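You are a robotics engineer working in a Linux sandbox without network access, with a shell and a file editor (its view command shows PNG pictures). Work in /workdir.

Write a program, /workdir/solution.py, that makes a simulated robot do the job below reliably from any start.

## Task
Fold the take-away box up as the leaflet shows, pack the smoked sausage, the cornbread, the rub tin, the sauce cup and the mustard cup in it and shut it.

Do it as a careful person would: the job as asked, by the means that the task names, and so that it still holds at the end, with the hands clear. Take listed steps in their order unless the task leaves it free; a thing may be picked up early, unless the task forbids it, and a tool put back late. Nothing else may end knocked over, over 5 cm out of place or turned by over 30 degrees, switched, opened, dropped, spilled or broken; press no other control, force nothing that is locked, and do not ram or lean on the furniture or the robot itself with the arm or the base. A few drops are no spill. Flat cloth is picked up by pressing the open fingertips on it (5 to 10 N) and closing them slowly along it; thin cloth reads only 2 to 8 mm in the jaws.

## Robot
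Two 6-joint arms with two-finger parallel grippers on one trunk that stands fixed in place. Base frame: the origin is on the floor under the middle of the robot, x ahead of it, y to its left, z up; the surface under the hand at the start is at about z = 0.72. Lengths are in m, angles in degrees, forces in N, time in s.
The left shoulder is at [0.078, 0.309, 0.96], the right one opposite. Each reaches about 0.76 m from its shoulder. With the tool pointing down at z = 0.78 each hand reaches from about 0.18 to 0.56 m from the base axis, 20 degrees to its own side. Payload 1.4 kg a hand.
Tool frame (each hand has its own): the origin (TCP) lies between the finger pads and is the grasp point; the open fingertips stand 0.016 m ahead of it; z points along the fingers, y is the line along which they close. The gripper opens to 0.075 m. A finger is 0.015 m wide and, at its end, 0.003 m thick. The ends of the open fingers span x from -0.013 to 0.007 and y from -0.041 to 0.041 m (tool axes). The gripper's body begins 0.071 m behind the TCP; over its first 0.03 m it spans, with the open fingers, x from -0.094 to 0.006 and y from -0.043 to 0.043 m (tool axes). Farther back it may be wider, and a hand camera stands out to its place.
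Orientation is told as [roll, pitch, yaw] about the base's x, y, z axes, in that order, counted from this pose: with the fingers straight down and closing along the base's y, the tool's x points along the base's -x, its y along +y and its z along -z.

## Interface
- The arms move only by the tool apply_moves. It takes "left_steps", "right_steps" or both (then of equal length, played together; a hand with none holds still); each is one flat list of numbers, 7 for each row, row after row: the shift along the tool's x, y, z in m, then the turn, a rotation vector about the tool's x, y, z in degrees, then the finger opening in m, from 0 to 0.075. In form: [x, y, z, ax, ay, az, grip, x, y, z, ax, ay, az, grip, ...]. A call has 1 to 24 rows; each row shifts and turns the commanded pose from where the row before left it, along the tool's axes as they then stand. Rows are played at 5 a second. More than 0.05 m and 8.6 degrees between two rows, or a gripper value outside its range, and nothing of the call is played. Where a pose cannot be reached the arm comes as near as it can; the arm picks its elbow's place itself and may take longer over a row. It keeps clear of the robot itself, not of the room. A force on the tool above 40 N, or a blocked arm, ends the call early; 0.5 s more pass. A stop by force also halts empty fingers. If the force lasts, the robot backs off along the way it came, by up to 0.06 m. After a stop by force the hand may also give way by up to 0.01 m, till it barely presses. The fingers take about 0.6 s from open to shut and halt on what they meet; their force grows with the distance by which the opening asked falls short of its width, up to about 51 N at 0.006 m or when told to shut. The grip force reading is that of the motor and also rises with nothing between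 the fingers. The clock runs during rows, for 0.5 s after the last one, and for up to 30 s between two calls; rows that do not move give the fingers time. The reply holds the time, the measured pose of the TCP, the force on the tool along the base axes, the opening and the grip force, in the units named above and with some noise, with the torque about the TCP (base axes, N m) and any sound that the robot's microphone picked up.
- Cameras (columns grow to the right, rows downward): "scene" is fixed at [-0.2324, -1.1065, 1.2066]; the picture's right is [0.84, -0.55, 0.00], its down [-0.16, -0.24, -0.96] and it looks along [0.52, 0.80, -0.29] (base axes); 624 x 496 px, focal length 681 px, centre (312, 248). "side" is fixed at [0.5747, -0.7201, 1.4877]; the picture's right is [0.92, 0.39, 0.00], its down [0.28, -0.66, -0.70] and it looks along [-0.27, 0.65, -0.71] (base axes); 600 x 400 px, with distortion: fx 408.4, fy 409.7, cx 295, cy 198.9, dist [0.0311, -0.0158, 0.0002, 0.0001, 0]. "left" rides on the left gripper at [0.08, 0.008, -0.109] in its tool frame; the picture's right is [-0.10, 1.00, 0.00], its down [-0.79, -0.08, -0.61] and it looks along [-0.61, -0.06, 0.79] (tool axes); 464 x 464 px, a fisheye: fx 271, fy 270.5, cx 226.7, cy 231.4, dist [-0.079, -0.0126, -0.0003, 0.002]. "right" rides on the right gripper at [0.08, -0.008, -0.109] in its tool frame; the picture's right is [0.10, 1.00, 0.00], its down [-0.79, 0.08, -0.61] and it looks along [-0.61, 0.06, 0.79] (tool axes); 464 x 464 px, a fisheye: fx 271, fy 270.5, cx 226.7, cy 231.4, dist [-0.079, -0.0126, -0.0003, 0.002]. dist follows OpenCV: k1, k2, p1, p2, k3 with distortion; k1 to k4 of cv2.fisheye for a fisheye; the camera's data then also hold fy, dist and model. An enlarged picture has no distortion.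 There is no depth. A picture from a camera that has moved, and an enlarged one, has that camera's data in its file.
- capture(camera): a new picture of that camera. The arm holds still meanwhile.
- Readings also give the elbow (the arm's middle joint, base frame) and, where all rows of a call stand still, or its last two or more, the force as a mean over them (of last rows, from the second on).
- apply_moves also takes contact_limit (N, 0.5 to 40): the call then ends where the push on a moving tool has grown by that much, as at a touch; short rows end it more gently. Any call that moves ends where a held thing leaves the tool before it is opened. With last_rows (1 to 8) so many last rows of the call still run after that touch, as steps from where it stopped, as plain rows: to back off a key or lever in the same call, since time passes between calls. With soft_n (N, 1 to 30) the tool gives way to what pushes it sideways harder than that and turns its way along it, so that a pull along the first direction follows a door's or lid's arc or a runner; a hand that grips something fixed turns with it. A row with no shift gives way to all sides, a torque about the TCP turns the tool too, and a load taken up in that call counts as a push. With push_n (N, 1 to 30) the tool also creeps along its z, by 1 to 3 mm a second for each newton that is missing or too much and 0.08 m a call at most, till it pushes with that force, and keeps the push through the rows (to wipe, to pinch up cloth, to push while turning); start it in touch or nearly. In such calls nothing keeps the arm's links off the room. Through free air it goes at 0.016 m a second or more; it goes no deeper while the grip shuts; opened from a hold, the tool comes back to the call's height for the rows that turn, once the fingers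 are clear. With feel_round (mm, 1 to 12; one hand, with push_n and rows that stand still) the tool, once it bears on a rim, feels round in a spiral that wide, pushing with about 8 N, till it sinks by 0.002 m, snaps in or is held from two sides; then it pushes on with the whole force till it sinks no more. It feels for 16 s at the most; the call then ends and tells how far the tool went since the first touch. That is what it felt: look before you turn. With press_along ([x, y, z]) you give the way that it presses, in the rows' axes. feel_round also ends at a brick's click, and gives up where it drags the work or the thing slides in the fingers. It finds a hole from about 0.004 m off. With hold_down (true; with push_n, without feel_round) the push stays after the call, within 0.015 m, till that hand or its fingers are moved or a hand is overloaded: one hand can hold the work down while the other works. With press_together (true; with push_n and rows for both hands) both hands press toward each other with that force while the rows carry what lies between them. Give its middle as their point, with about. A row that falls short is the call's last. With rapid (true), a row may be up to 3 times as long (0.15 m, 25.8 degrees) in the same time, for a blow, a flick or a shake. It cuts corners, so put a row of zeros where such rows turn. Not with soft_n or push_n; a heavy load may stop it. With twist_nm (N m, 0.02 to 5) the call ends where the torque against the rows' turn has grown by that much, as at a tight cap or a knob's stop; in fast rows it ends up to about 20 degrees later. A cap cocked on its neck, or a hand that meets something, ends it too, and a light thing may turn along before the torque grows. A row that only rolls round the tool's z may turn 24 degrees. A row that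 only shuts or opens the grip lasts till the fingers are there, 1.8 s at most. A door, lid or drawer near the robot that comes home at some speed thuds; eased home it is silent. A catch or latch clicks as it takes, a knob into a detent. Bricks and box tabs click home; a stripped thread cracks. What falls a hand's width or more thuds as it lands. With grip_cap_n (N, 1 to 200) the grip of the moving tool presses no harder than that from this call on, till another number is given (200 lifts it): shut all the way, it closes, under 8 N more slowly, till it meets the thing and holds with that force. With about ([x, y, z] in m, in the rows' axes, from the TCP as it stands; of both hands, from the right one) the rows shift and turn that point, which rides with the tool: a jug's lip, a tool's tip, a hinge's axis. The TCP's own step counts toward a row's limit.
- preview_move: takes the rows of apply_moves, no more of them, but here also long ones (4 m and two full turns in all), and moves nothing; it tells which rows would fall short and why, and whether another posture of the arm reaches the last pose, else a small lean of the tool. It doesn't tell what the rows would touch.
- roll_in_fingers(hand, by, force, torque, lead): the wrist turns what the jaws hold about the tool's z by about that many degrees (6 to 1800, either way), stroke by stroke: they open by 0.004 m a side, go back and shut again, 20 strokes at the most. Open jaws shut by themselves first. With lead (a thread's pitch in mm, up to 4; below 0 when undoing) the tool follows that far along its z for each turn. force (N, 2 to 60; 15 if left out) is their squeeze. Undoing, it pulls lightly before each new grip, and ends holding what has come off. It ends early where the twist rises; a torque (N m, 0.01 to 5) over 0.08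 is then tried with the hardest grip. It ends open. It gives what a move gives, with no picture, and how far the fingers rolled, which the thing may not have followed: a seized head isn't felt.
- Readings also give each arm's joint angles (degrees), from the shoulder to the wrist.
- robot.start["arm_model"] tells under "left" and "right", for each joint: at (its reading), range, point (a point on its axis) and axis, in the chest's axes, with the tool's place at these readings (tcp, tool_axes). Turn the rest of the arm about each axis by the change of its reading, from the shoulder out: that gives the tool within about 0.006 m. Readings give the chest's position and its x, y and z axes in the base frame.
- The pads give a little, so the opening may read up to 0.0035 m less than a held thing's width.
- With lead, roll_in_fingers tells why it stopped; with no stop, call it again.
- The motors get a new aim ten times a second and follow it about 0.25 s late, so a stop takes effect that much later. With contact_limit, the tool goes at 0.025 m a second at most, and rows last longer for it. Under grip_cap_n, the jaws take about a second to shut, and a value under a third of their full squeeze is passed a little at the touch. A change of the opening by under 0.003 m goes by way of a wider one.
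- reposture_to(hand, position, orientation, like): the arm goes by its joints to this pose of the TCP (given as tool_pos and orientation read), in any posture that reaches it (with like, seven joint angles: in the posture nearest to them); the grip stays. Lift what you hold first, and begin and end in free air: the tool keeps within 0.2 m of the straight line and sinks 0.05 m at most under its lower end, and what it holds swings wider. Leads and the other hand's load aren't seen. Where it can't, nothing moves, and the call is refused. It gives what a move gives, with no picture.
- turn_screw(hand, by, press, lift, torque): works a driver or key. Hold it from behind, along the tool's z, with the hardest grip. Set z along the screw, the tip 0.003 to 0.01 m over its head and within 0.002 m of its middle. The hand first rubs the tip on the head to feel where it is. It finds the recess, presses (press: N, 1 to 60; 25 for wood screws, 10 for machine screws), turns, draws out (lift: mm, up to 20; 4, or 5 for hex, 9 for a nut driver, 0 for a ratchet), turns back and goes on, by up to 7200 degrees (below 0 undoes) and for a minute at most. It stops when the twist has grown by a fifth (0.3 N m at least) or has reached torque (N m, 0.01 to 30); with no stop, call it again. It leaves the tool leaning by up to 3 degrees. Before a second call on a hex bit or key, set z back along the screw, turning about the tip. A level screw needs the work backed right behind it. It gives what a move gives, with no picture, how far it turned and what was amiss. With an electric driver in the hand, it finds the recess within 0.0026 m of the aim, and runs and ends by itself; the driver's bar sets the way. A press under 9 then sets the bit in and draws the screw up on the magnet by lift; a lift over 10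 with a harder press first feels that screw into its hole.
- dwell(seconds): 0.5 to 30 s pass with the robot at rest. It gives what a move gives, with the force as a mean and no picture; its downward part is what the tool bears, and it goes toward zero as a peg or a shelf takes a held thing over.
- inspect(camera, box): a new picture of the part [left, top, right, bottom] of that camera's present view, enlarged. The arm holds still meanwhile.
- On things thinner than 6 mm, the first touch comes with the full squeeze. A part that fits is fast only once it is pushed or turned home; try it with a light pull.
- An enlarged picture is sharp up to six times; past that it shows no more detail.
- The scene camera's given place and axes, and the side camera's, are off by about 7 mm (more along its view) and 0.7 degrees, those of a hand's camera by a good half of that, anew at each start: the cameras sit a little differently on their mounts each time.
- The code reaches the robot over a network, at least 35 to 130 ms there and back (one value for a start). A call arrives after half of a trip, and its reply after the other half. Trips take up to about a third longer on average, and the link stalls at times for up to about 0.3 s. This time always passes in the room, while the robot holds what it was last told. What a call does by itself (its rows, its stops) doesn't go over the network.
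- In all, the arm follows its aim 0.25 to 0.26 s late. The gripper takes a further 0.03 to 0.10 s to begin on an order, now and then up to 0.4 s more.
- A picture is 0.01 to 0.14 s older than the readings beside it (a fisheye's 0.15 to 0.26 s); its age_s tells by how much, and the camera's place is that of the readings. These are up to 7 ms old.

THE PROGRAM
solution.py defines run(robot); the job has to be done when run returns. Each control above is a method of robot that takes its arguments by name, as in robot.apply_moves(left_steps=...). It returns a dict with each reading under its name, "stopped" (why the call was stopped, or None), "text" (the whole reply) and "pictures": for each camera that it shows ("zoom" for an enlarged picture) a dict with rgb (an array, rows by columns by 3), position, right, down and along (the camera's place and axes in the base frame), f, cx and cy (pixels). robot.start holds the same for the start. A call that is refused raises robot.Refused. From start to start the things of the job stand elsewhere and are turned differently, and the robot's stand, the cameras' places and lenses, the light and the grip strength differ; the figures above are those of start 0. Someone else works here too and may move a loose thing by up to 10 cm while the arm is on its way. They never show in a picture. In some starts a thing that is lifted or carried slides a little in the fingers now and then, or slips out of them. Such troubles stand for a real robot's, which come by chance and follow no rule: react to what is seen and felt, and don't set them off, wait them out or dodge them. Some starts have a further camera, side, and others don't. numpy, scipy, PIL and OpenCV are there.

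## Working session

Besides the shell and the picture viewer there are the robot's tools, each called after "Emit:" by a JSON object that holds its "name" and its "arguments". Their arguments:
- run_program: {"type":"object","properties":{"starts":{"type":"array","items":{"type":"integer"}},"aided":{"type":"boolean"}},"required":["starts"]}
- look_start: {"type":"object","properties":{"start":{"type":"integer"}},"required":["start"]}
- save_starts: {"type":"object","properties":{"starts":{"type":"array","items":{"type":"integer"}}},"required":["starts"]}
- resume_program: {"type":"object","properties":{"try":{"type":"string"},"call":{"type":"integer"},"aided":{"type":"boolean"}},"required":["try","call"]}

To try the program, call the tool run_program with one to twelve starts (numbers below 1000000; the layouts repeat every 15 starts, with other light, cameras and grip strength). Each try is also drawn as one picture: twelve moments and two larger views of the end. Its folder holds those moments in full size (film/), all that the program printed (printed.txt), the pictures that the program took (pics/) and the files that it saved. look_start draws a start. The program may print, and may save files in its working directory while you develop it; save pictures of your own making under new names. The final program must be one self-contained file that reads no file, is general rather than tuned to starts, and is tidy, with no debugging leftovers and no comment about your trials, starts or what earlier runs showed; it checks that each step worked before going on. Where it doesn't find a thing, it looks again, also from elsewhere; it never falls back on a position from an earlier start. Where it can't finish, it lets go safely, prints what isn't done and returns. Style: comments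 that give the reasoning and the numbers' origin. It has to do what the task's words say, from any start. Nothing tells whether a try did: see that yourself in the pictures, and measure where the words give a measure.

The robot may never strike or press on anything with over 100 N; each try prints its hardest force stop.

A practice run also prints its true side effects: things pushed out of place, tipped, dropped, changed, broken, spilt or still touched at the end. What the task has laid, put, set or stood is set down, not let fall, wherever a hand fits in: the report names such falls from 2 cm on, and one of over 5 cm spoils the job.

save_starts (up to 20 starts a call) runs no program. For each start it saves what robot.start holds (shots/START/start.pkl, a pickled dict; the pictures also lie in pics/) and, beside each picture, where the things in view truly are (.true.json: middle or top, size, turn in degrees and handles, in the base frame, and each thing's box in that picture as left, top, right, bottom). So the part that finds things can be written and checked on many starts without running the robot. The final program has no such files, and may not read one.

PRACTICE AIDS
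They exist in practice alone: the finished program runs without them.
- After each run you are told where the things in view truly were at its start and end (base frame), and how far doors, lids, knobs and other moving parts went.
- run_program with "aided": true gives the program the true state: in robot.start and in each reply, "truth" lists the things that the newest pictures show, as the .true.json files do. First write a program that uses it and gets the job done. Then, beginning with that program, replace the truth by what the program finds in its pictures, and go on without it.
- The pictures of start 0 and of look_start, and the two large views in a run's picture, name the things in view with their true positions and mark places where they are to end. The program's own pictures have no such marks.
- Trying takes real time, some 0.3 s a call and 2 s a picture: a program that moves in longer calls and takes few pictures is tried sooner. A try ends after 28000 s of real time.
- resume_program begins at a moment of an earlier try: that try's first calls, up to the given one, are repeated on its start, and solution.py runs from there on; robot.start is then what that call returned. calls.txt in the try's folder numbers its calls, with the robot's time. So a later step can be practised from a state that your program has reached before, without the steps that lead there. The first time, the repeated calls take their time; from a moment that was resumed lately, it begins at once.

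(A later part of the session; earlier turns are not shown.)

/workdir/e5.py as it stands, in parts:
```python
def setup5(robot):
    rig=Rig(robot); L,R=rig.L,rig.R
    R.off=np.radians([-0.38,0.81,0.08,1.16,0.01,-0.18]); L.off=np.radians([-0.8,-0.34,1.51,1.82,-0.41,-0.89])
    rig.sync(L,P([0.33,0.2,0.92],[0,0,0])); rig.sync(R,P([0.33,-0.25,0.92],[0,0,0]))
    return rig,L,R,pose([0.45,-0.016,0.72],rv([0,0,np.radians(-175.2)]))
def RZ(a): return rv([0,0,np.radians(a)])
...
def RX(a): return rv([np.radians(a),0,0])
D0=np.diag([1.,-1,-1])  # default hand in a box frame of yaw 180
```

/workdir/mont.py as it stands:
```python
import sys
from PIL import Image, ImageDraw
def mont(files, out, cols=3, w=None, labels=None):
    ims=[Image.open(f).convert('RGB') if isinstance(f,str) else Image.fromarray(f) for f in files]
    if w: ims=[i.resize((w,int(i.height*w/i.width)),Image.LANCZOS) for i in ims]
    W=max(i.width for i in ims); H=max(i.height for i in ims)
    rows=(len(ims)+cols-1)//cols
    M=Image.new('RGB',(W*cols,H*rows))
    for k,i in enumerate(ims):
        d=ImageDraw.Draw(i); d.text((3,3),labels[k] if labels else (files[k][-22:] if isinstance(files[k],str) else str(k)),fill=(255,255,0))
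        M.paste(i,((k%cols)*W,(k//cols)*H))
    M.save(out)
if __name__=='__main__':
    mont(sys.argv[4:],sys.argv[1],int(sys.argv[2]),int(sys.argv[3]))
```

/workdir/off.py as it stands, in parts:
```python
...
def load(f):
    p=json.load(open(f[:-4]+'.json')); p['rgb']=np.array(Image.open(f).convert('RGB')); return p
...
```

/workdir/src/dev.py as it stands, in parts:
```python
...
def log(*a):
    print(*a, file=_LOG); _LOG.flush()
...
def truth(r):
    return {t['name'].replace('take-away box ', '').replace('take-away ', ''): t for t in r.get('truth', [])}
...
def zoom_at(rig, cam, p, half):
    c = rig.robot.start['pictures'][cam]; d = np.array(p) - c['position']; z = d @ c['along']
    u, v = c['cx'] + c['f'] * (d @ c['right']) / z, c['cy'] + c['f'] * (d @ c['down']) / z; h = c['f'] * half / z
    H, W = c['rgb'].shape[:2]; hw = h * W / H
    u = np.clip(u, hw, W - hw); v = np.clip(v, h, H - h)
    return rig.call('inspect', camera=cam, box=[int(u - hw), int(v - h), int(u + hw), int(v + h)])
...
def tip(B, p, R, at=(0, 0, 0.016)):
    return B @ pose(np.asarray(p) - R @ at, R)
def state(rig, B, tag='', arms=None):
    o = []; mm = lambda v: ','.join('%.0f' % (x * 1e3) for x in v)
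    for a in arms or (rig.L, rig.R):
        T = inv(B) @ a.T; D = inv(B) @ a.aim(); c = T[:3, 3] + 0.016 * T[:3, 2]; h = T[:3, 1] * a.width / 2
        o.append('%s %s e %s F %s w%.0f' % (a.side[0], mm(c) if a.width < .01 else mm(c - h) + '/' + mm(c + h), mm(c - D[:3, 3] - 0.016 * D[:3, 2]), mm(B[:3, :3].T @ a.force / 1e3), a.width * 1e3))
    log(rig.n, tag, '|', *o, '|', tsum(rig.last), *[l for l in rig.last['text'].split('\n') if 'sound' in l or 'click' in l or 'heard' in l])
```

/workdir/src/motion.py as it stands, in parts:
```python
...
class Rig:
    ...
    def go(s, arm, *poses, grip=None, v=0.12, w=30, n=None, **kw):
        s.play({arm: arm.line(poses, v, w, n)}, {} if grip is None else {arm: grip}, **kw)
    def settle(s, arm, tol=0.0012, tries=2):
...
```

```bash
cd /workdir && ls && cat src/base.py src/motion.py
```

```text
e5.py
last.sh
mk.sh
mont.py
off.py
pics
runs
shots
show_truth.py
solution.py
src
start0
t1.py
t2.py
t3.py
t4.py
tmp
import numpy as np
from scipy.spatial.transform import Rotation as Rot

DOWN = np.diag([-1.0, 1.0, -1.0])

def rv(v):
    return Rot.from_rotvec(v).as_matrix()

def logm(R):
    return Rot.from_matrix(R).as_rotvec()

def pose(p, R):
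    T = np.eye(4); T[:3, :3] = R; T[:3, 3] = p
    return T

def rpy(o):
    return Rot.from_euler('xyz', o, degrees=True).as_matrix() @ DOWN

def inv(T):
    return pose(-T[:3, :3].T @ T[:3, 3], T[:3, :3].T)

class Kin:
    def __init__(s, start, side):
        m = start['arm_model'][side]
        k = [0, 1, 3, 4, 5, 6]
        s.at = np.radians(np.array(m['at'])[k])
        s.lim = np.radians(np.array(m['range'])[k])
        s.pt = np.array(m['point'])[k] + np.array(start['chest position'])
        s.ax = np.array(m['axis'])[k]
        s.ax /= np.linalg.norm(s.ax, axis=1)[:, None]
        s.T0 = pose(np.array(m['tcp']) + start['chest position'], Rot.from_matrix(np.array(m['tool_axes']).T).as_matrix())
        s.K = np.array([[[0, -a[2], a[1]], [a[2], 0, -a[0]], [-a[1], a[0], 0]] for a in s.ax])
        s.K2 = s.K @ s.K
    def fk(s, q, full=False):
        d = q - s.at
        Rs = np.eye(3) + np.sin(d)[:, None, None] * s.K + (1 - np.cos(d))[:, None, None] * s.K2
        R = np.eye(3); p = np.zeros(3); P = np.zeros((6, 3)); A = np.zeros((6, 3))
        for i in range(6):
            P[i] = R @ s.pt[i] + p; A[i] = R @ s.ax[i]
            R = R @ Rs[i]; p = P[i] - R @ s.pt[i]
        T = pose(R @ s.T0[:3, 3] + p, R @ s.T0[:3, :3])
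        if not full: return T
        J = np.vstack([np.cross(A, T[:3, 3] - P).T, A.T])
        return T, J, P
    def ik(s, T, q, it=40):
        q = np.array(q, float)
        for _ in range(it):
            C, J, P = s.fk(q, True)
            e = np.r_[T[:3, 3] - C[:3, 3], 0.2 * logm(T[:3, :3] @ C[:3, :3].T)]
            n = np.linalg.norm(e)
            if n < 1e-5: break
            J[3:] *= 0.2
            dq = np.linalg.solve(J.T @ J + 1e-5 * np.eye(6), J.T @ e)
            dq *= min(1, 0.4 / np.abs(dq).max())
            q = np.clip(q + dq, s.lim[:, 0], s.lim[:, 1])
        return q, n
JOINTS = [0, 1, 3, 4, 5, 6]
PLAY = np.radians([0.42, 1.2, 0.9, 0.85, 0.9, 0.95])
SLACK = np.radians([0.22, 0.11, 0.0, 0.09, 0.19, 0.2])
BIAS = np.radians([0.0, -0.2, -0.1, 0.0, 0.0, 0.0])

def between(A, B, t):
    return pose(A[:3, 3] + (B[:3, 3] - A[:3, 3]) * t, A[:3, :3] @ rv(t * logm(A[:3, :3].T @ B[:3, :3])))

class Arm:
    def __init__(s, start, side):
        s.side = side; s.kin = Kin(start, side); s.off = np.zeros(6); s.qc = s.kin.at.copy(); s.read(start)
        s.qd = s.q.copy(); s.dir = np.zeros(6); s.grip = 0.075
    def read(s, r):
        if s.side + '_tool_pos' not in r: return
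        q = np.radians(np.array(r[s.side + '_joint angles'])[JOINTS])
        s.qr = q; s.q = q + s.off - SLACK * np.clip((s.qc - q) / np.radians(0.4), -1, 1); s.T = s.kin.fk(s.q)
        s.width = r[s.side + '_gripper_width']; s.force = np.array(r[s.side + '_ft_force'])
    def aim(s):
        return s.kin.fk(s.qd)
    def line(s, poses, v=0.12, w=30, n=None):
        A = s.aim(); q = s.qd; out = []
        for B in poses:
            k = n or max(1, int(np.ceil(5 * max(np.linalg.norm(B[:3, 3] - A[:3, 3]) / v, np.degrees(np.linalg.norm(logm(A[:3, :3].T @ B[:3, :3]))) / w))))
            for i in range(1, k + 1):
                q, e = s.kin.ik(between(A, B, i / k), q)
                if e > 0.001: raise RuntimeError('unreachable %s %s %s' % (s.side, B[:3, 3], np.degrees(q)))
                out.append(q)
            A = B
        return out
    def lead(s, qd):
        s.dir = np.clip(s.dir + (qd - s.qd) / np.radians(0.15), -1, 1); s.qd = qd
        return qd - s.off + BIAS + (PLAY + SLACK) * s.dir

class Rig:
    def __init__(s, robot):
        s.robot = robot; s.last = robot.start; s.n = 0
        s.L = Arm(robot.start, 'left'); s.R = Arm(robot.start, 'right')
    def call(s, name, **a):
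        r = getattr(s.robot, name)(**a); s.n += 1
        s.L.read(r); s.R.read(r); s.last = r
        if r['stopped'] or 'out of reach' in r['text']: raise RuntimeError(str((s.n, r['stopped'], [l for l in r['text'].split('\n') if 'reach' in l and ':' in l][:1])))
        return r
    def sync(s, arm, T):
        o = Rot.from_matrix(T[:3, :3] @ DOWN).as_euler('xyz', degrees=True)
        q = arm.kin.ik(T, arm.q)[0]
        s.call('reposture_to', hand=arm.side, position=[float(x) for x in T[:3, 3]], orientation=[float(x) for x in o], like=[float(x) for x in np.insert(np.degrees(q), 2, 0)])
        arm.qd = q + arm.off; arm.qc = q.copy(); arm.dir[:] = 0; arm.read(s.last)
    def send(s, cmds, grips, **kw):
        rows = {arm: [] for arm in cmds}
        for i in range(len(next(iter(cmds.values())))):
            ends = {arm: np.clip(c[i], arm.kin.lim[:, 0] + 0.005, arm.kin.lim[:, 1] - 0.005) for arm, c in cmds.items()}
            ab = {arm: (arm.kin.fk(arm.qc), arm.kin.fk(q)) for arm, q in ends.items()}
            k = int(max(max(np.linalg.norm(A[:3, 3] - B[:3, 3]) / 0.049, np.linalg.norm(logm(A[:3, :3].T @ B[:3, :3])) / 0.148) for A, B in ab.values())) + 1
            for arm, (A, B) in ab.items():
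                for j in range(k):
                    D = inv(between(A, B, j / k)) @ between(A, B, (j + 1) / k)
                    rows[arm].append([float(x) for x in np.r_[D[:3, 3], np.degrees(logm(D[:3, :3])), grips[arm][i]]])
                arm.qc = ends[arm]; arm.grip = grips[arm][i]
        for i in range(0, len(next(iter(rows.values()))), 24):
            s.call('apply_moves', **{arm.side + '_steps': sum(rw[i:i + 24], []) for arm, rw in rows.items()}, **kw)
    def play(s, paths, grips={}, **kw):
        n = max(len(p) for p in paths.values())
        pad = lambda p: [p[min(i, len(p) - 1)] for i in range(n)]
        s.send({arm: [arm.lead(q) for q in pad(p)] for arm, p in paths.items()},
               {arm: pad(np.atleast_1d(grips.get(arm, arm.grip))) for arm in paths}, **kw)
    def go(s, arm, *poses, grip=None, v=0.12, w=30, n=None, **kw):
        s.play({arm: arm.line(poses, v, w, n)}, {} if grip is None else {arm: grip}, **kw)
    def settle(s, arm, tol=0.0012, tries=2):
        for _ in range(tries):
            if np.linalg.norm(arm.aim()[:3, 3] - arm.T[:3, 3]) < tol: break
            e = arm.qd - arm.q; qc = arm.qc.copy()
            for j in range(6):
                if abs(e[j]) < np.radians(0.08): continue
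                lead = arm.qc[j] + arm.off[j] - arm.q[j] - BIAS[j]
                qc[j] = arm.qd[j] - arm.off[j] + BIAS[j] + np.sign(e[j]) * max(lead * np.sign(e[j]), 0.85 * PLAY[j] + SLACK[j])
                arm.dir[j] = np.sign(e[j])
            s.send({arm: [qc]}, {arm: [arm.grip]})
```

```bash
cd /workdir && cat src/dev.py src/cam.py e5.py t4.py mk.sh last.sh; ls runs
```

```text
import pickle
np.set_printoptions(precision=4, suppress=True, linewidth=200)
_LOG = open('log.txt', 'w')
def log(*a):
    print(*a, file=_LOG); _LOG.flush()
def P(p, o): return pose(p, rpy(o))
def truth(r):
    return {t['name'].replace('take-away box ', '').replace('take-away ', ''): t for t in r.get('truth', [])}
def tsum(r):
    t = truth(r)
    return ' '.join('%s=%.0f' % (''.join(w[0] for w in n.split()) if n != 'lid' else n, v['now']) for n, v in sorted(t.items()) if abs(v.get('now',0))>.6) + (' B %.3f %.3f %.3f %.0f t%.0f' % (*t['box']['centre'], t['box']['yaw'], t['box']['tilt']) if 'box' in t else '')
def zoom_at(rig, cam, p, half):
    c = rig.robot.start['pictures'][cam]; d = np.array(p) - c['position']; z = d @ c['along']
    u, v = c['cx'] + c['f'] * (d @ c['right']) / z, c['cy'] + c['f'] * (d @ c['down']) / z; h = c['f'] * half / z
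    H, W = c['rgb'].shape[:2]; hw = h * W / H
    u = np.clip(u, hw, W - hw); v = np.clip(v, h, H - h)
    return rig.call('inspect', camera=cam, box=[int(u - hw), int(v - h), int(u + hw), int(v + h)])
def unit(v):
    v = np.asarray(v, float); return v / np.linalg.norm(v)
def axes(z, y):
    z = unit(z); y = unit(np.asarray(y) - z * (z @ y))
    return np.array([np.cross(y, z), y, z]).T
def tip(B, p, R, at=(0, 0, 0.016)):
    return B @ pose(np.asarray(p) - R @ at, R)
def state(rig, B, tag='', arms=None):
    o = []; mm = lambda v: ','.join('%.0f' % (x * 1e3) for x in v)
    for a in arms or (rig.L, rig.R):
        T = inv(B) @ a.T; D = inv(B) @ a.aim(); c = T[:3, 3] + 0.016 * T[:3, 2]; h = T[:3, 1] * a.width / 2
        o.append('%s %s e %s F %s w%.0f' % (a.side[0], mm(c) if a.width < .01 else mm(c - h) + '/' + mm(c + h), mm(c - D[:3, 3] - 0.016 * D[:3, 2]), mm(B[:3, :3].T @ a.force / 1e3), a.width * 1e3))
    log(rig.n, tag, '|', *o, '|', tsum(rig.last), *[l for l in rig.last['text'].split('\n') if 'sound' in l or 'click' in l or 'heard' in l])
import cv2

class View:
    def __init__(s, pic):
        s.rgb = np.asarray(pic['rgb']); s.h, s.w = s.rgb.shape[:2]
        s.T = pose(pic['position'], Rot.from_matrix(np.array([pic['right'], pic['down'], pic['along']]).T).as_matrix())
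        s.f = np.array([pic['f'], pic.get('fy', pic['f'])]); s.c = np.array([pic['cx'], pic['cy']])
        s.model = pic.get('model'); s.k = pic.get('dist')
    def pix(s, X, T=None):
        T = s.T if T is None else T
        d = (np.asarray(X) - T[:3, 3]) @ T[:3, :3]
        if s.model == 'fisheye':
            r = np.hypot(d[..., 0], d[..., 1]) + 1e-12; t = np.arctan2(r, d[..., 2]); u = np.minimum(t, 1.25) ** 2; k = s.k
            m = d[..., :2] * (t * (1 + u * (k[0] + u * (k[1] + u * (k[2] + u * k[3])))) / r)[..., None]
        else:
            m = d[..., :2] / np.maximum(d[..., 2:], 1e-3)
            if s.model == 'radial':
                k = s.k; x, y = m[..., 0], m[..., 1]; u = np.minimum(x * x + y * y, 1.5)
                m = m * (1 + u * (k[0] + u * (k[1] + u * k[4])))[..., None] + np.stack([2 * k[2] * x * y + k[3] * (u + 2 * x * x), k[2] * (u + 2 * y * y) + 2 * k[3] * x * y], -1)
        return m * s.f + s.c
    def ray(s, uv, T=None):
        T = s.T if T is None else T
        m = (np.asarray(uv, float) - s.c) / s.f
        if s.model == 'fisheye':
            r = np.hypot(m[..., 0], m[..., 1]) + 1e-12; t = r.copy(); k = s.k
            for _ in range(12):
                u = np.minimum(t, 1.25) ** 2; t = r / (1 + u * (k[0] + u * (k[1] + u * (k[2] + u * k[3]))))
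            d = np.concatenate([m * (np.sin(t) / r)[..., None], np.cos(t)[..., None]], -1)
        else:
            if s.model == 'radial':
                m0 = m; k = s.k
                for _ in range(8):
                    u = (m * m).sum(-1); m = m0 / (1 + u * (k[0] + u * (k[1] + u * k[4])))[..., None]
            d = np.concatenate([m, np.ones(m.shape[:-1] + (1,))], -1); d /= np.linalg.norm(d, axis=-1, keepdims=True)
        return d @ T[:3, :3].T
    def hit(s, uv, z, T=None):
        T = s.T if T is None else T
        d = s.ray(uv, T)
        return T[:3, 3] + d * ((z - T[2, 3]) / d[..., 2:])
    def sample(s, X, img=None, T=None):
        uv = s.pix(X, T).astype(np.float32)
        return cv2.remap(s.rgb if img is None else img, uv[..., 0], uv[..., 1], cv2.INTER_LINEAR)
def setup5(robot):
    rig=Rig(robot); L,R=rig.L,rig.R
    R.off=np.radians([-0.38,0.81,0.08,1.16,0.01,-0.18]); L.off=np.radians([-0.8,-0.34,1.51,1.82,-0.41,-0.89])
    rig.sync(L,P([0.33,0.2,0.92],[0,0,0])); rig.sync(R,P([0.33,-0.25,0.92],[0,0,0]))
    return rig,L,R,pose([0.45,-0.016,0.72],rv([0,0,np.radians(-175.2)]))
def RZ(a): return rv([0,0,np.radians(a)])
def RY(a): return rv([0,np.radians(a),0])
def RX(a): return rv([np.radians(a),0,0])
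D0=np.diag([1.,-1,-1])  # default hand in a box frame of yaw 180
def run(robot):
    rig,L,R,B=setup5(robot)
    snap=lambda y=0: zoom_at(rig,'scene',B[:3,3]+[-0.1,y,0.03],0.09)
    S=lambda t='': state(rig,B,t,[R])
    RL=RX(25)@RZ(-90)@D0
    rig.go(L,tip(B,[-0.02,-0.04,0.05],RL)); rig.go(L,tip(B,[-0.02,-0.04,-0.035],RL),v=0.05); state(rig,B,'hold',[L])
    def f(x,z,t,y=0.0):
        Rr=RY(t)@RZ(90)@D0
        return tip(B,[x,y,z],Rr,at=(0,0.0375*np.sign(Rr[0,1]),0.016))
    for t in (3,25):
        rig.go(R,f(0.168,0.04,t)); rig.go(R,f(0.162,0.012,t)); rig.settle(R); S('t=%d'%t)
        rig.go(R,f(0.162,-0.001,t),v=0.04); S('down')
        for x in (0.145,0.13,0.115): rig.go(R,f(x,-0.001,t),v=0.03); S('in %g'%x)
        snap()
        for z in (0.003,0.007,0.011,0.015,0.02,0.028): rig.go(R,f(0.115,z,t),v=0.03); S('up %g'%z)
        if truth(rig.last)['right side']['now']>5: snap(); break
    else:
        rig.go(R,f(0.2,0.08,10,0.2)); rig.go(L,tip(B,[-0.02,-0.04,-0.015],RL),tip(B,[0.10,-0.04,-0.012],RL),v=0.05); 
        rig.go(L,tip(B,[0.07,-0.04,-0.025],RL),v=0.05);state(rig,B,'drag',[L]); snap()
        b=truth(rig.last)['box']; B=pose([*b['centre'][:2],.72],RZ(b['yaw']))
        t=15
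        rig.go(R,f(0.17,0.03,t),f(0.17,-0.02,t),f(0.152,-0.02,t)); S('under')
        for x,z in ((0.148,-0.012),(0.145,-0.006),(0.143,0.0),(0.141,0.006)): rig.go(R,f(x,z,t),v=0.03); S('up %g'%z)
        snap()
    def arc(a,r=0.04): return f(0.1015+r*np.cos(np.radians(a)),r*np.sin(np.radians(a)),t)
    for a in (30,60):
        rig.go(R,arc(a),v=0.04); S('arc %d'%a); snap(); rig.go(R,arc(a-30),v=0.04); S('back'); rig.call('dwell',seconds=3); S()
#!/bin/bash
cd /workdir; cat src/base.py src/motion.py src/dev.py "$@" > solution.py
#!/bin/bash
cd /workdir; date; d=$(ls -d runs/* | tail -1); cat $d/log.txt | cut -c1-230 | tail -${1:-70}; ls $d/pics/*zoom.png >/dev/null 2>&1 && python3 mont.py tmp/a.png ${2:-3} ${3:-480} $d/pics/*zoom.png
002_start0
003_start1
004_start1
004_start5
005_start1
006_start1
007_start5
007_start7
008_start5
009_start5
010_start5
011_start5
012_start5
```

View /workdir/start0/pics/000_scene.png

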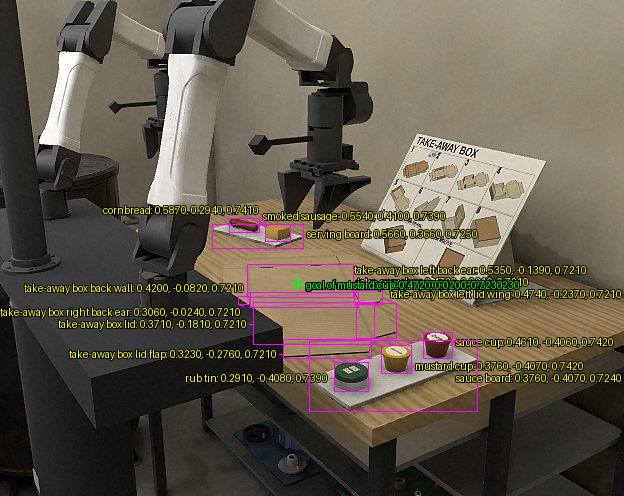

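```bash
cd /workdir && ls runs/*/pics | head -60; ls tmp; python3 - <<'E'
import json
d=json.load(open('shots/5/pics/000_scene.true.json')) if True else None
print(type(d))
for t in (d if isinstance(d,list) else d.get('things',d)): print(t)
E
```

```text
runs/002_start0/pics:
000_left.json
000_left.png
000_right.json
000_right.png
000_scene.json
000_scene.png
000_side.json
000_side.png
001_zoom.json
001_zoom.png
002_zoom.json
002_zoom.png
003_zoom.json
003_zoom.png
004_zoom.json
004_zoom.png
005_zoom.json
005_zoom.png
006_zoom.json
006_zoom.png
007_zoom.json
007_zoom.png
008_zoom.json
008_zoom.png
009_zoom.json
009_zoom.png

runs/003_start1/pics:
000_left.json
000_left.png
000_right.json
000_right.png
000_scene.json
000_scene.png
000_side.json
000_side.png
013_right.json
013_right.png

runs/004_start1/pics:
000_left.json
000_left.png
000_right.json
000_right.png
000_scene.json
000_scene.png
000_side.json
000_side.png

runs/004_start5/pics:
000_left.json
000_left.png
000_right.json
000_right.png
000_scene.json
000_scene.png
000_side.json
000_side.png

a.png
a.py
cal5.pkl
cal7.pkl
fit0.py
fit1.py
fit2.py
fit3.py
mosaic.png
scene.png
side.png
top.py
<class 'dict'>
{'name': 'take-away box', 'centre': [0.45, -0.016, 0.721], 'size': [0.203, 0.178, 0.003], 'yaw': -175.0, 'tilt': 0, 'foot_top_z': [0.72, 0.723], 'box': [260, 258, 390, 301]}
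{'name': 'smoked sausage', 'centre': [0.361, 0.318, 0.739], 'size': [0.1, 0.022, 0.022], 'yaw': 168.0, 'tilt': 0, 'foot_top_z': [0.728, 0.75], 'box': [243, 221, 285, 231]}
{'name': 'take-away box inside', 'top': [0.45, -0.018, 0.723], 'size': [0.176, 0.141], 'yaw': -175.0}
{'name': 'cornbread', 'centre': [0.479, 0.293, 0.741], 'size': [0.046, 0.046, 0.027], 'yaw': 78.0, 'tilt': 0, 'foot_top_z': [0.728, 0.755], 'box': [304, 218, 325, 233]}
{'name': 'rub tin', 'centre': [0.501, -0.447, 0.739], 'size': [0.049, 0.049, 0.022], 'yaw': -97.0, 'tilt': 0, 'foot_top_z': [0.728, 0.75], 'box': [398, 368, 443, 407]}
{'name': 'sauce cup', 'centre': [0.332, -0.426, 0.742], 'size': [0.044, 0.044, 0.028], 'yaw': -97.0, 'tilt': 0, 'foot_top_z': [0.728, 0.756], 'box': [249, 367, 288, 406]}
{'name': 'mustard cup', 'centre': [0.416, -0.437, 0.742], 'size': [0.044, 0.044, 0.028], 'yaw': -97.0, 'tilt': 0, 'foot_top_z': [0.728, 0.756], 'box': [325, 366, 364, 405]}
{'name': 'take-away box right lid wing', 'centre': [0.352, -0.255, 0.721], 'handles': [[0.337, -0.269, 0.721]], 'moves': 'turns', 'axis': [-0.08, 1.0, 0.0], 'pivot': [0.373, -0.25, 0.721], 'now': 0.0, 'shut_open': [90.0, 0.0], 'box': [257, 314, 301, 360]}
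{'name': 'take-away box lid flap', 'centre': [0.478, -0.347, 0.721], 'handles': [[0.479, -0.362, 0.721]], 'moves': 'turns', 'axis': [-1.0, -0.08, 0.0], 'pivot': [0.476, -0.325, 0.721], 'now': 0.0, 'shut_open': [90.0, 0.0], 'box': [306, 345, 445, 376]}
{'name': 'take-away box lid', 'centre': [0.469, -0.242, 0.721], 'moves': 'turns', 'axis': [-1.0, -0.08, 0.0], 'pivot': [0.462, -0.158, 0.721], 'now': 0.0, 'shut_open': [90.0, 0.0], 'box': [281, 300, 443, 363]}
{'name': 'sauce board', 'centre': [0.416, -0.437, 0.724], 'size': [0.1, 0.25, 0.008], 'yaw': -97.0, 'tilt': 0, 'foot_top_z': [0.72, 0.728], 'box': [228, 373, 466, 431]}
{'name': 'take-away box right front ear', 'centre': [0.313, 0.087, 0.721], 'handles': [[0.315, 0.11, 0.721]], 'moves': 'turns', 'axis': [1.0, 0.08, 0.0], 'pivot': [0.314, 0.058, 0.721], 'now': -0.0, 'shut_open': [90.0, 0.0], 'box': [233, 259, 259, 270]}
{'name': 'take-away box right back ear', 'centre': [0.332, -0.142, 0.721], 'handles': [[0.338, -0.164, 0.721]], 'moves': 'turns', 'axis': [-1.0, -0.08, 0.0], 'pivot': [0.329, -0.113, 0.721], 'now': 0.0, 'shut_open': [90.0, 0.0], 'box': [243, 299, 277, 317]}
{'name': 'take-away box right side', 'centre': [0.322, -0.027, 0.721], 'moves': 'turns', 'axis': [-0.08, 1.0, 0.0], 'pivot': [0.349, -0.025, 0.721], 'now': 0.0, 'shut_open': [90.0, 0.0], 'box': [233, 268, 273, 304]}
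{'name': 'take-away box back wall', 'centre': [0.46, -0.132, 0.721], 'moves': 'turns', 'axis': [-1.0, -0.08, 0.0], 'pivot': [0.458, -0.105, 0.721], 'now': -0.0, 'shut_open': [90.0, 0.0], 'box': [274, 289, 401, 313]}
{'name': 'take-away box left lid wing', 'centre': [0.587, -0.235, 0.721], 'handles': [[0.604, -0.246, 0.721]], 'moves': 'turns', 'axis': [0.08, -1.0, 0.0], 'pivot': [0.566, -0.234, 0.721], 'now': 0.0, 'shut_open': [90.0, 0.0], 'box': [400, 301, 464, 343]}
```

```bash
cd /workdir && python3 - <<'E'
import glob
from PIL import Image
fs=sorted(glob.glob('runs/002_start0/pics/*zoom.png'))
print(fs)
E
python3 mont.py tmp/a.png 3 480 runs/002_start0/pics/*zoom.png; cat runs/012_start5/log.txt; cat runs/011_start5/log.txt | tail -30; cat runs/012_start5/calls.txt | head -20
```

```text
['runs/002_start0/pics/001_zoom.png', 'runs/002_start0/pics/002_zoom.png', 'runs/002_start0/pics/003_zoom.png', 'runs/002_start0/pics/004_zoom.png', 'runs/002_start0/pics/005_zoom.png', 'runs/002_start0/pics/006_zoom.png', 'runs/002_start0/pics/007_zoom.png', 'runs/002_start0/pics/008_zoom.png', 'runs/002_start0/pics/009_zoom.png']
4 hold | l 15,-35,3/-60,-35,3 e -3,5,38 F 7,-8,17 w75 |  B 0.452 -0.019 0.721 -175 t0
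!! 25 None ["right hand out of reach, approached as far as the arm can: row 1 (row 1: the arm would meet the robot's body; short by 0.015 m and 2.0 degrees)"]
25 in 0.145 | r 336,196,175/317,124,175 e 215,140,160 F 0,-3,1 w75 |  B 0.451 -0.017 0.721 -175 t0
!! 26 None ["right hand out of reach, approached as far as the arm can: row 1 (row 1: the arm would meet the robot's body; short by 0.005 m and 0.0 degrees)"]
26 in 0.13 | r 336,197,174/317,124,174 e 231,140,159 F -2,-1,2 w75 |  B 0.451 -0.017 0.721 -175 t0
!! 27 None ["right hand out of reach, approached as far as the arm can: row 1 (row 1: the arm would meet the robot's body; short by 0.004 m and 0.0 degrees)"]
27 in 0.115 | r 336,197,174/317,124,175 e 246,140,160 F -1,-2,0 w75 |  B 0.451 -0.017 0.721 -175 t0
!! 29 None ["right hand out of reach, approached as far as the arm can: row 1 (row 1: the arm would meet the robot's body; short by 0.025 m and 3.0 degrees)"]
29 up 0.003 | r 336,197,174/317,124,175 e 246,140,156 F -0,-1,0 w75 |  B 0.451 -0.017 0.721 -175 t0
!! 30 None ["right hand out of reach, approached as far as the arm can: row 1 (row 1: the arm would meet the robot's body; short by 0.004 m and 0.0 degrees)"]
30 up 0.007 | r 337,197,174/318,124,175 e 246,141,152 F -1,-1,0 w75 |  B 0.451 -0.017 0.721 -175 t0
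!! 31 None ["right hand out of reach, approached as far as the arm can: row 1 (row 1: the arm would meet the robot's body; short by 0.004 m and 0.0 degrees)"]
31 up 0.011 | r 337,197,174/318,124,175 e 246,141,148 F -1,-2,0 w75 |  B 0.451 -0.017 0.721 -175 t0
!! 32 None ["right hand out of reach, approached as far as the arm can: row 1 (row 1: the arm would meet the robot's body; short by 0.004 m and 0.0 degrees)"]
32 up 0.015 | r 337,197,174/318,125,175 e 246,141,144 F -0,-1,1 w75 |  B 0.451 -0.017 0.721 -175 t0
!! 33 None ["right hand out of reach, approached as far as the arm can: row 1 (row 1: the arm would meet the robot's body; short by 0.005 m and 0.0 degrees)"]
33 up 0.02 | r 337,197,174/318,125,175 e 246,141,139 F -1,-1,-0 w75 |  B 0.451 -0.017 0.721 -175 t0
!! 34 None ["right hand out of reach, approached as far as the arm can: row 1 (row 1: the arm would meet the robot's body; short by 0.004 m and 0.0 degrees)"]
34 up 0.028 | r 337,197,174/318,125,174 e 246,141,130 F 0,-1,1 w75 |  B 0.451 -0.017 0.721 -175 t0
37 drag | l 59,25,5/59,-50,4 e -1,7,24 F 3,-2,10 w75 |  B 0.401 -0.020 0.721 -169 t0
39 under | r 292,55,158/271,-17,157 e 157,-1,161 F -1,-1,0 w75 |  B 0.401 -0.020 0.721 -169 t0
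40 up -0.012 | r 281,67,171/259,-5,173 e 152,11,168 F -1,-1,-0 w75 |  B 0.401 -0.020 0.721 -169 t0
41 up -0.006 | r 282,72,176/260,0,177 e 155,16,167 F -0,-2,0 w75 |  B 0.401 -0.020 0.721 -169 t0
42 up 0 | r 285,76,179/263,5,180 e 160,20,164 F -1,-2,-0 w75 |  B 0.401 -0.020 0.721 -169 t0
43 up 0.006 | r 285,81,184/263,10,185 e 163,25,163 F -1,-1,-0 w75 |  B 0.401 -0.020 0.721 -169 t0
45 arc 30 | r 290,94,194/268,22,196 e 177,38,159 F -1,-2,0 w75 |  B 0.401 -0.020 0.721 -169 t0
47 back | r 287,71,172/265,-0,173 e 169,15,157 F -0,-0,1 w75 |  B 0.401 -0.020 0.721 -169 t0
48  | r 287,71,172/265,-1,172 e 168,15,156 F 0,1,2 w75 |  B 0.401 -0.020 0.721 -169 t0
49 arc 60 | r 298,113,201/276,41,202 e 199,57,151 F -0,-1,1 w75 |  B 0.401 -0.020 0.721 -169 t0
51 back | r 300,94,183/279,22,181 e 188,38,146 F 0,1,-0 w75 |  B 0.401 -0.020 0.721 -169 t0
52  | r 300,93,183/279,21,181 e 187,37,146 F 1,1,-1 w75 |  B 0.401 -0.020 0.721 -169 t0
1 1.1 s reposture_to
2 2.0 s reposture_to
3 5.6 s apply_moves
4 8.0 s apply_moves
5 11.2 s apply_moves
```

View /workdir/tmp/a.png

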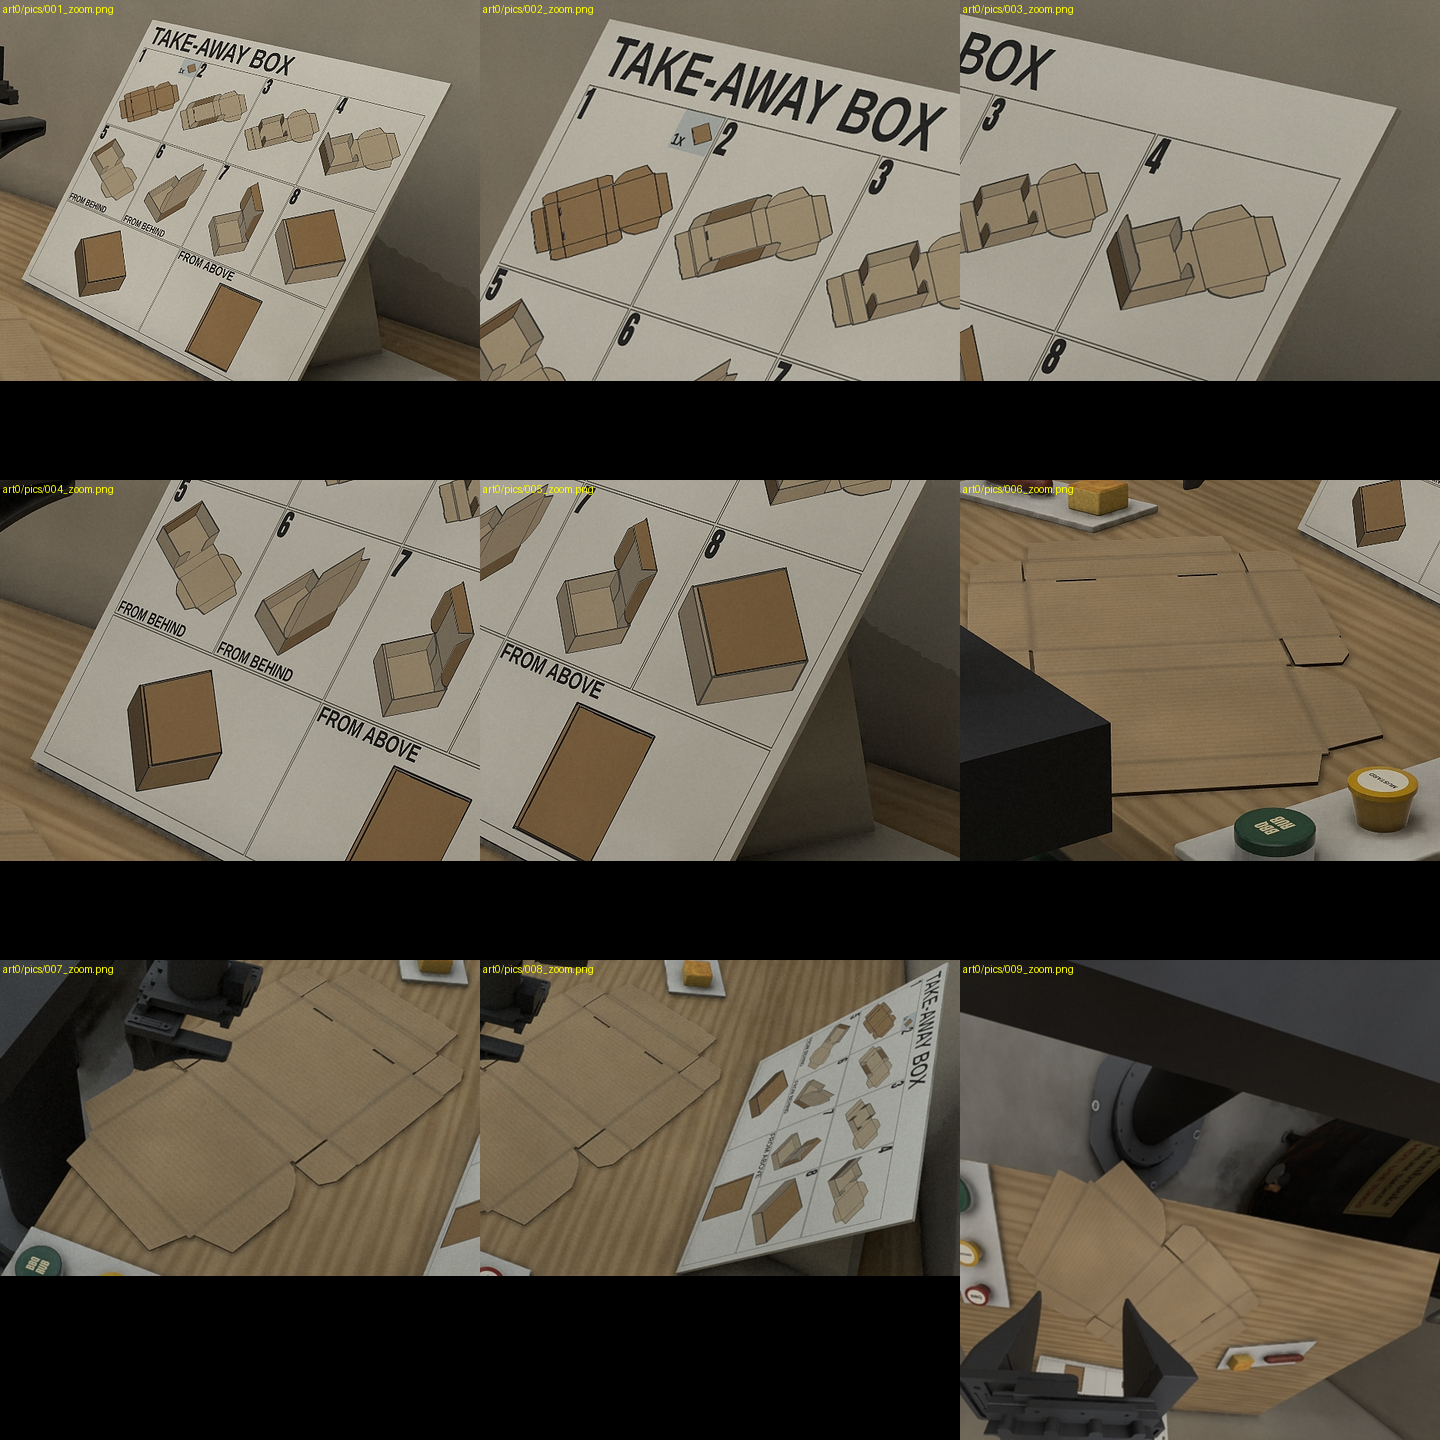

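```bash
cd /workdir && cat > t5.py <<'E'
def run(robot):
  try:
    rig,L,R,B=setup5(robot)
    snap=lambda y=0.17: zoom_at(rig,'scene',B[:3,3]+[-0.02,y,0.02],0.07)
    S=lambda t='': state(rig,B,t,[L])
    RH=RX(-30)@RZ(90)@D0
    rig.go(R,tip(B,[0.0,0.03,0.05],RH)); rig.go(R,tip(B,[0.0,0.03,-0.045],RH),v=0.05); state(rig,B,'hold',[R])
    def f(y,z,t,x=0.0):
        Rr=RX(t)@D0
        return tip(B,[x,y,z],Rr,at=(0,-0.0375*np.sign(Rr[1,1]),0.016))
    for t,over in ((12,0.02),(35,0.02),(12,0.04),(35,0.04)):
        rig.go(L,f(-0.215,0.04,t)); rig.go(L,f(-0.208,0.012,t)); rig.settle(L); S('t=%d'%t)
        rig.go(L,f(-0.208,-0.001,t),v=0.04); S('down')
        for y in (-0.195,-0.2+over): rig.go(L,f(y,-0.001,t),v=0.03); S('in %g'%y)
        snap()
        for z in (0.003,0.007,0.011,0.015,0.02,0.028):
            rig.go(L,f(y,z,t),v=0.03); S('up %g'%z)
        snap()
        if max(abs(truth(rig.last).get(n,{'now':0})['now']) for n in ('inner wall','front wall','wall top'))>5: break
        rig.go(L,f(y,0.04,t))
  except Exception as e: log('EXC',repr(e))
E
./mk.sh e5.py t5.py
```

```text
(no output)
```

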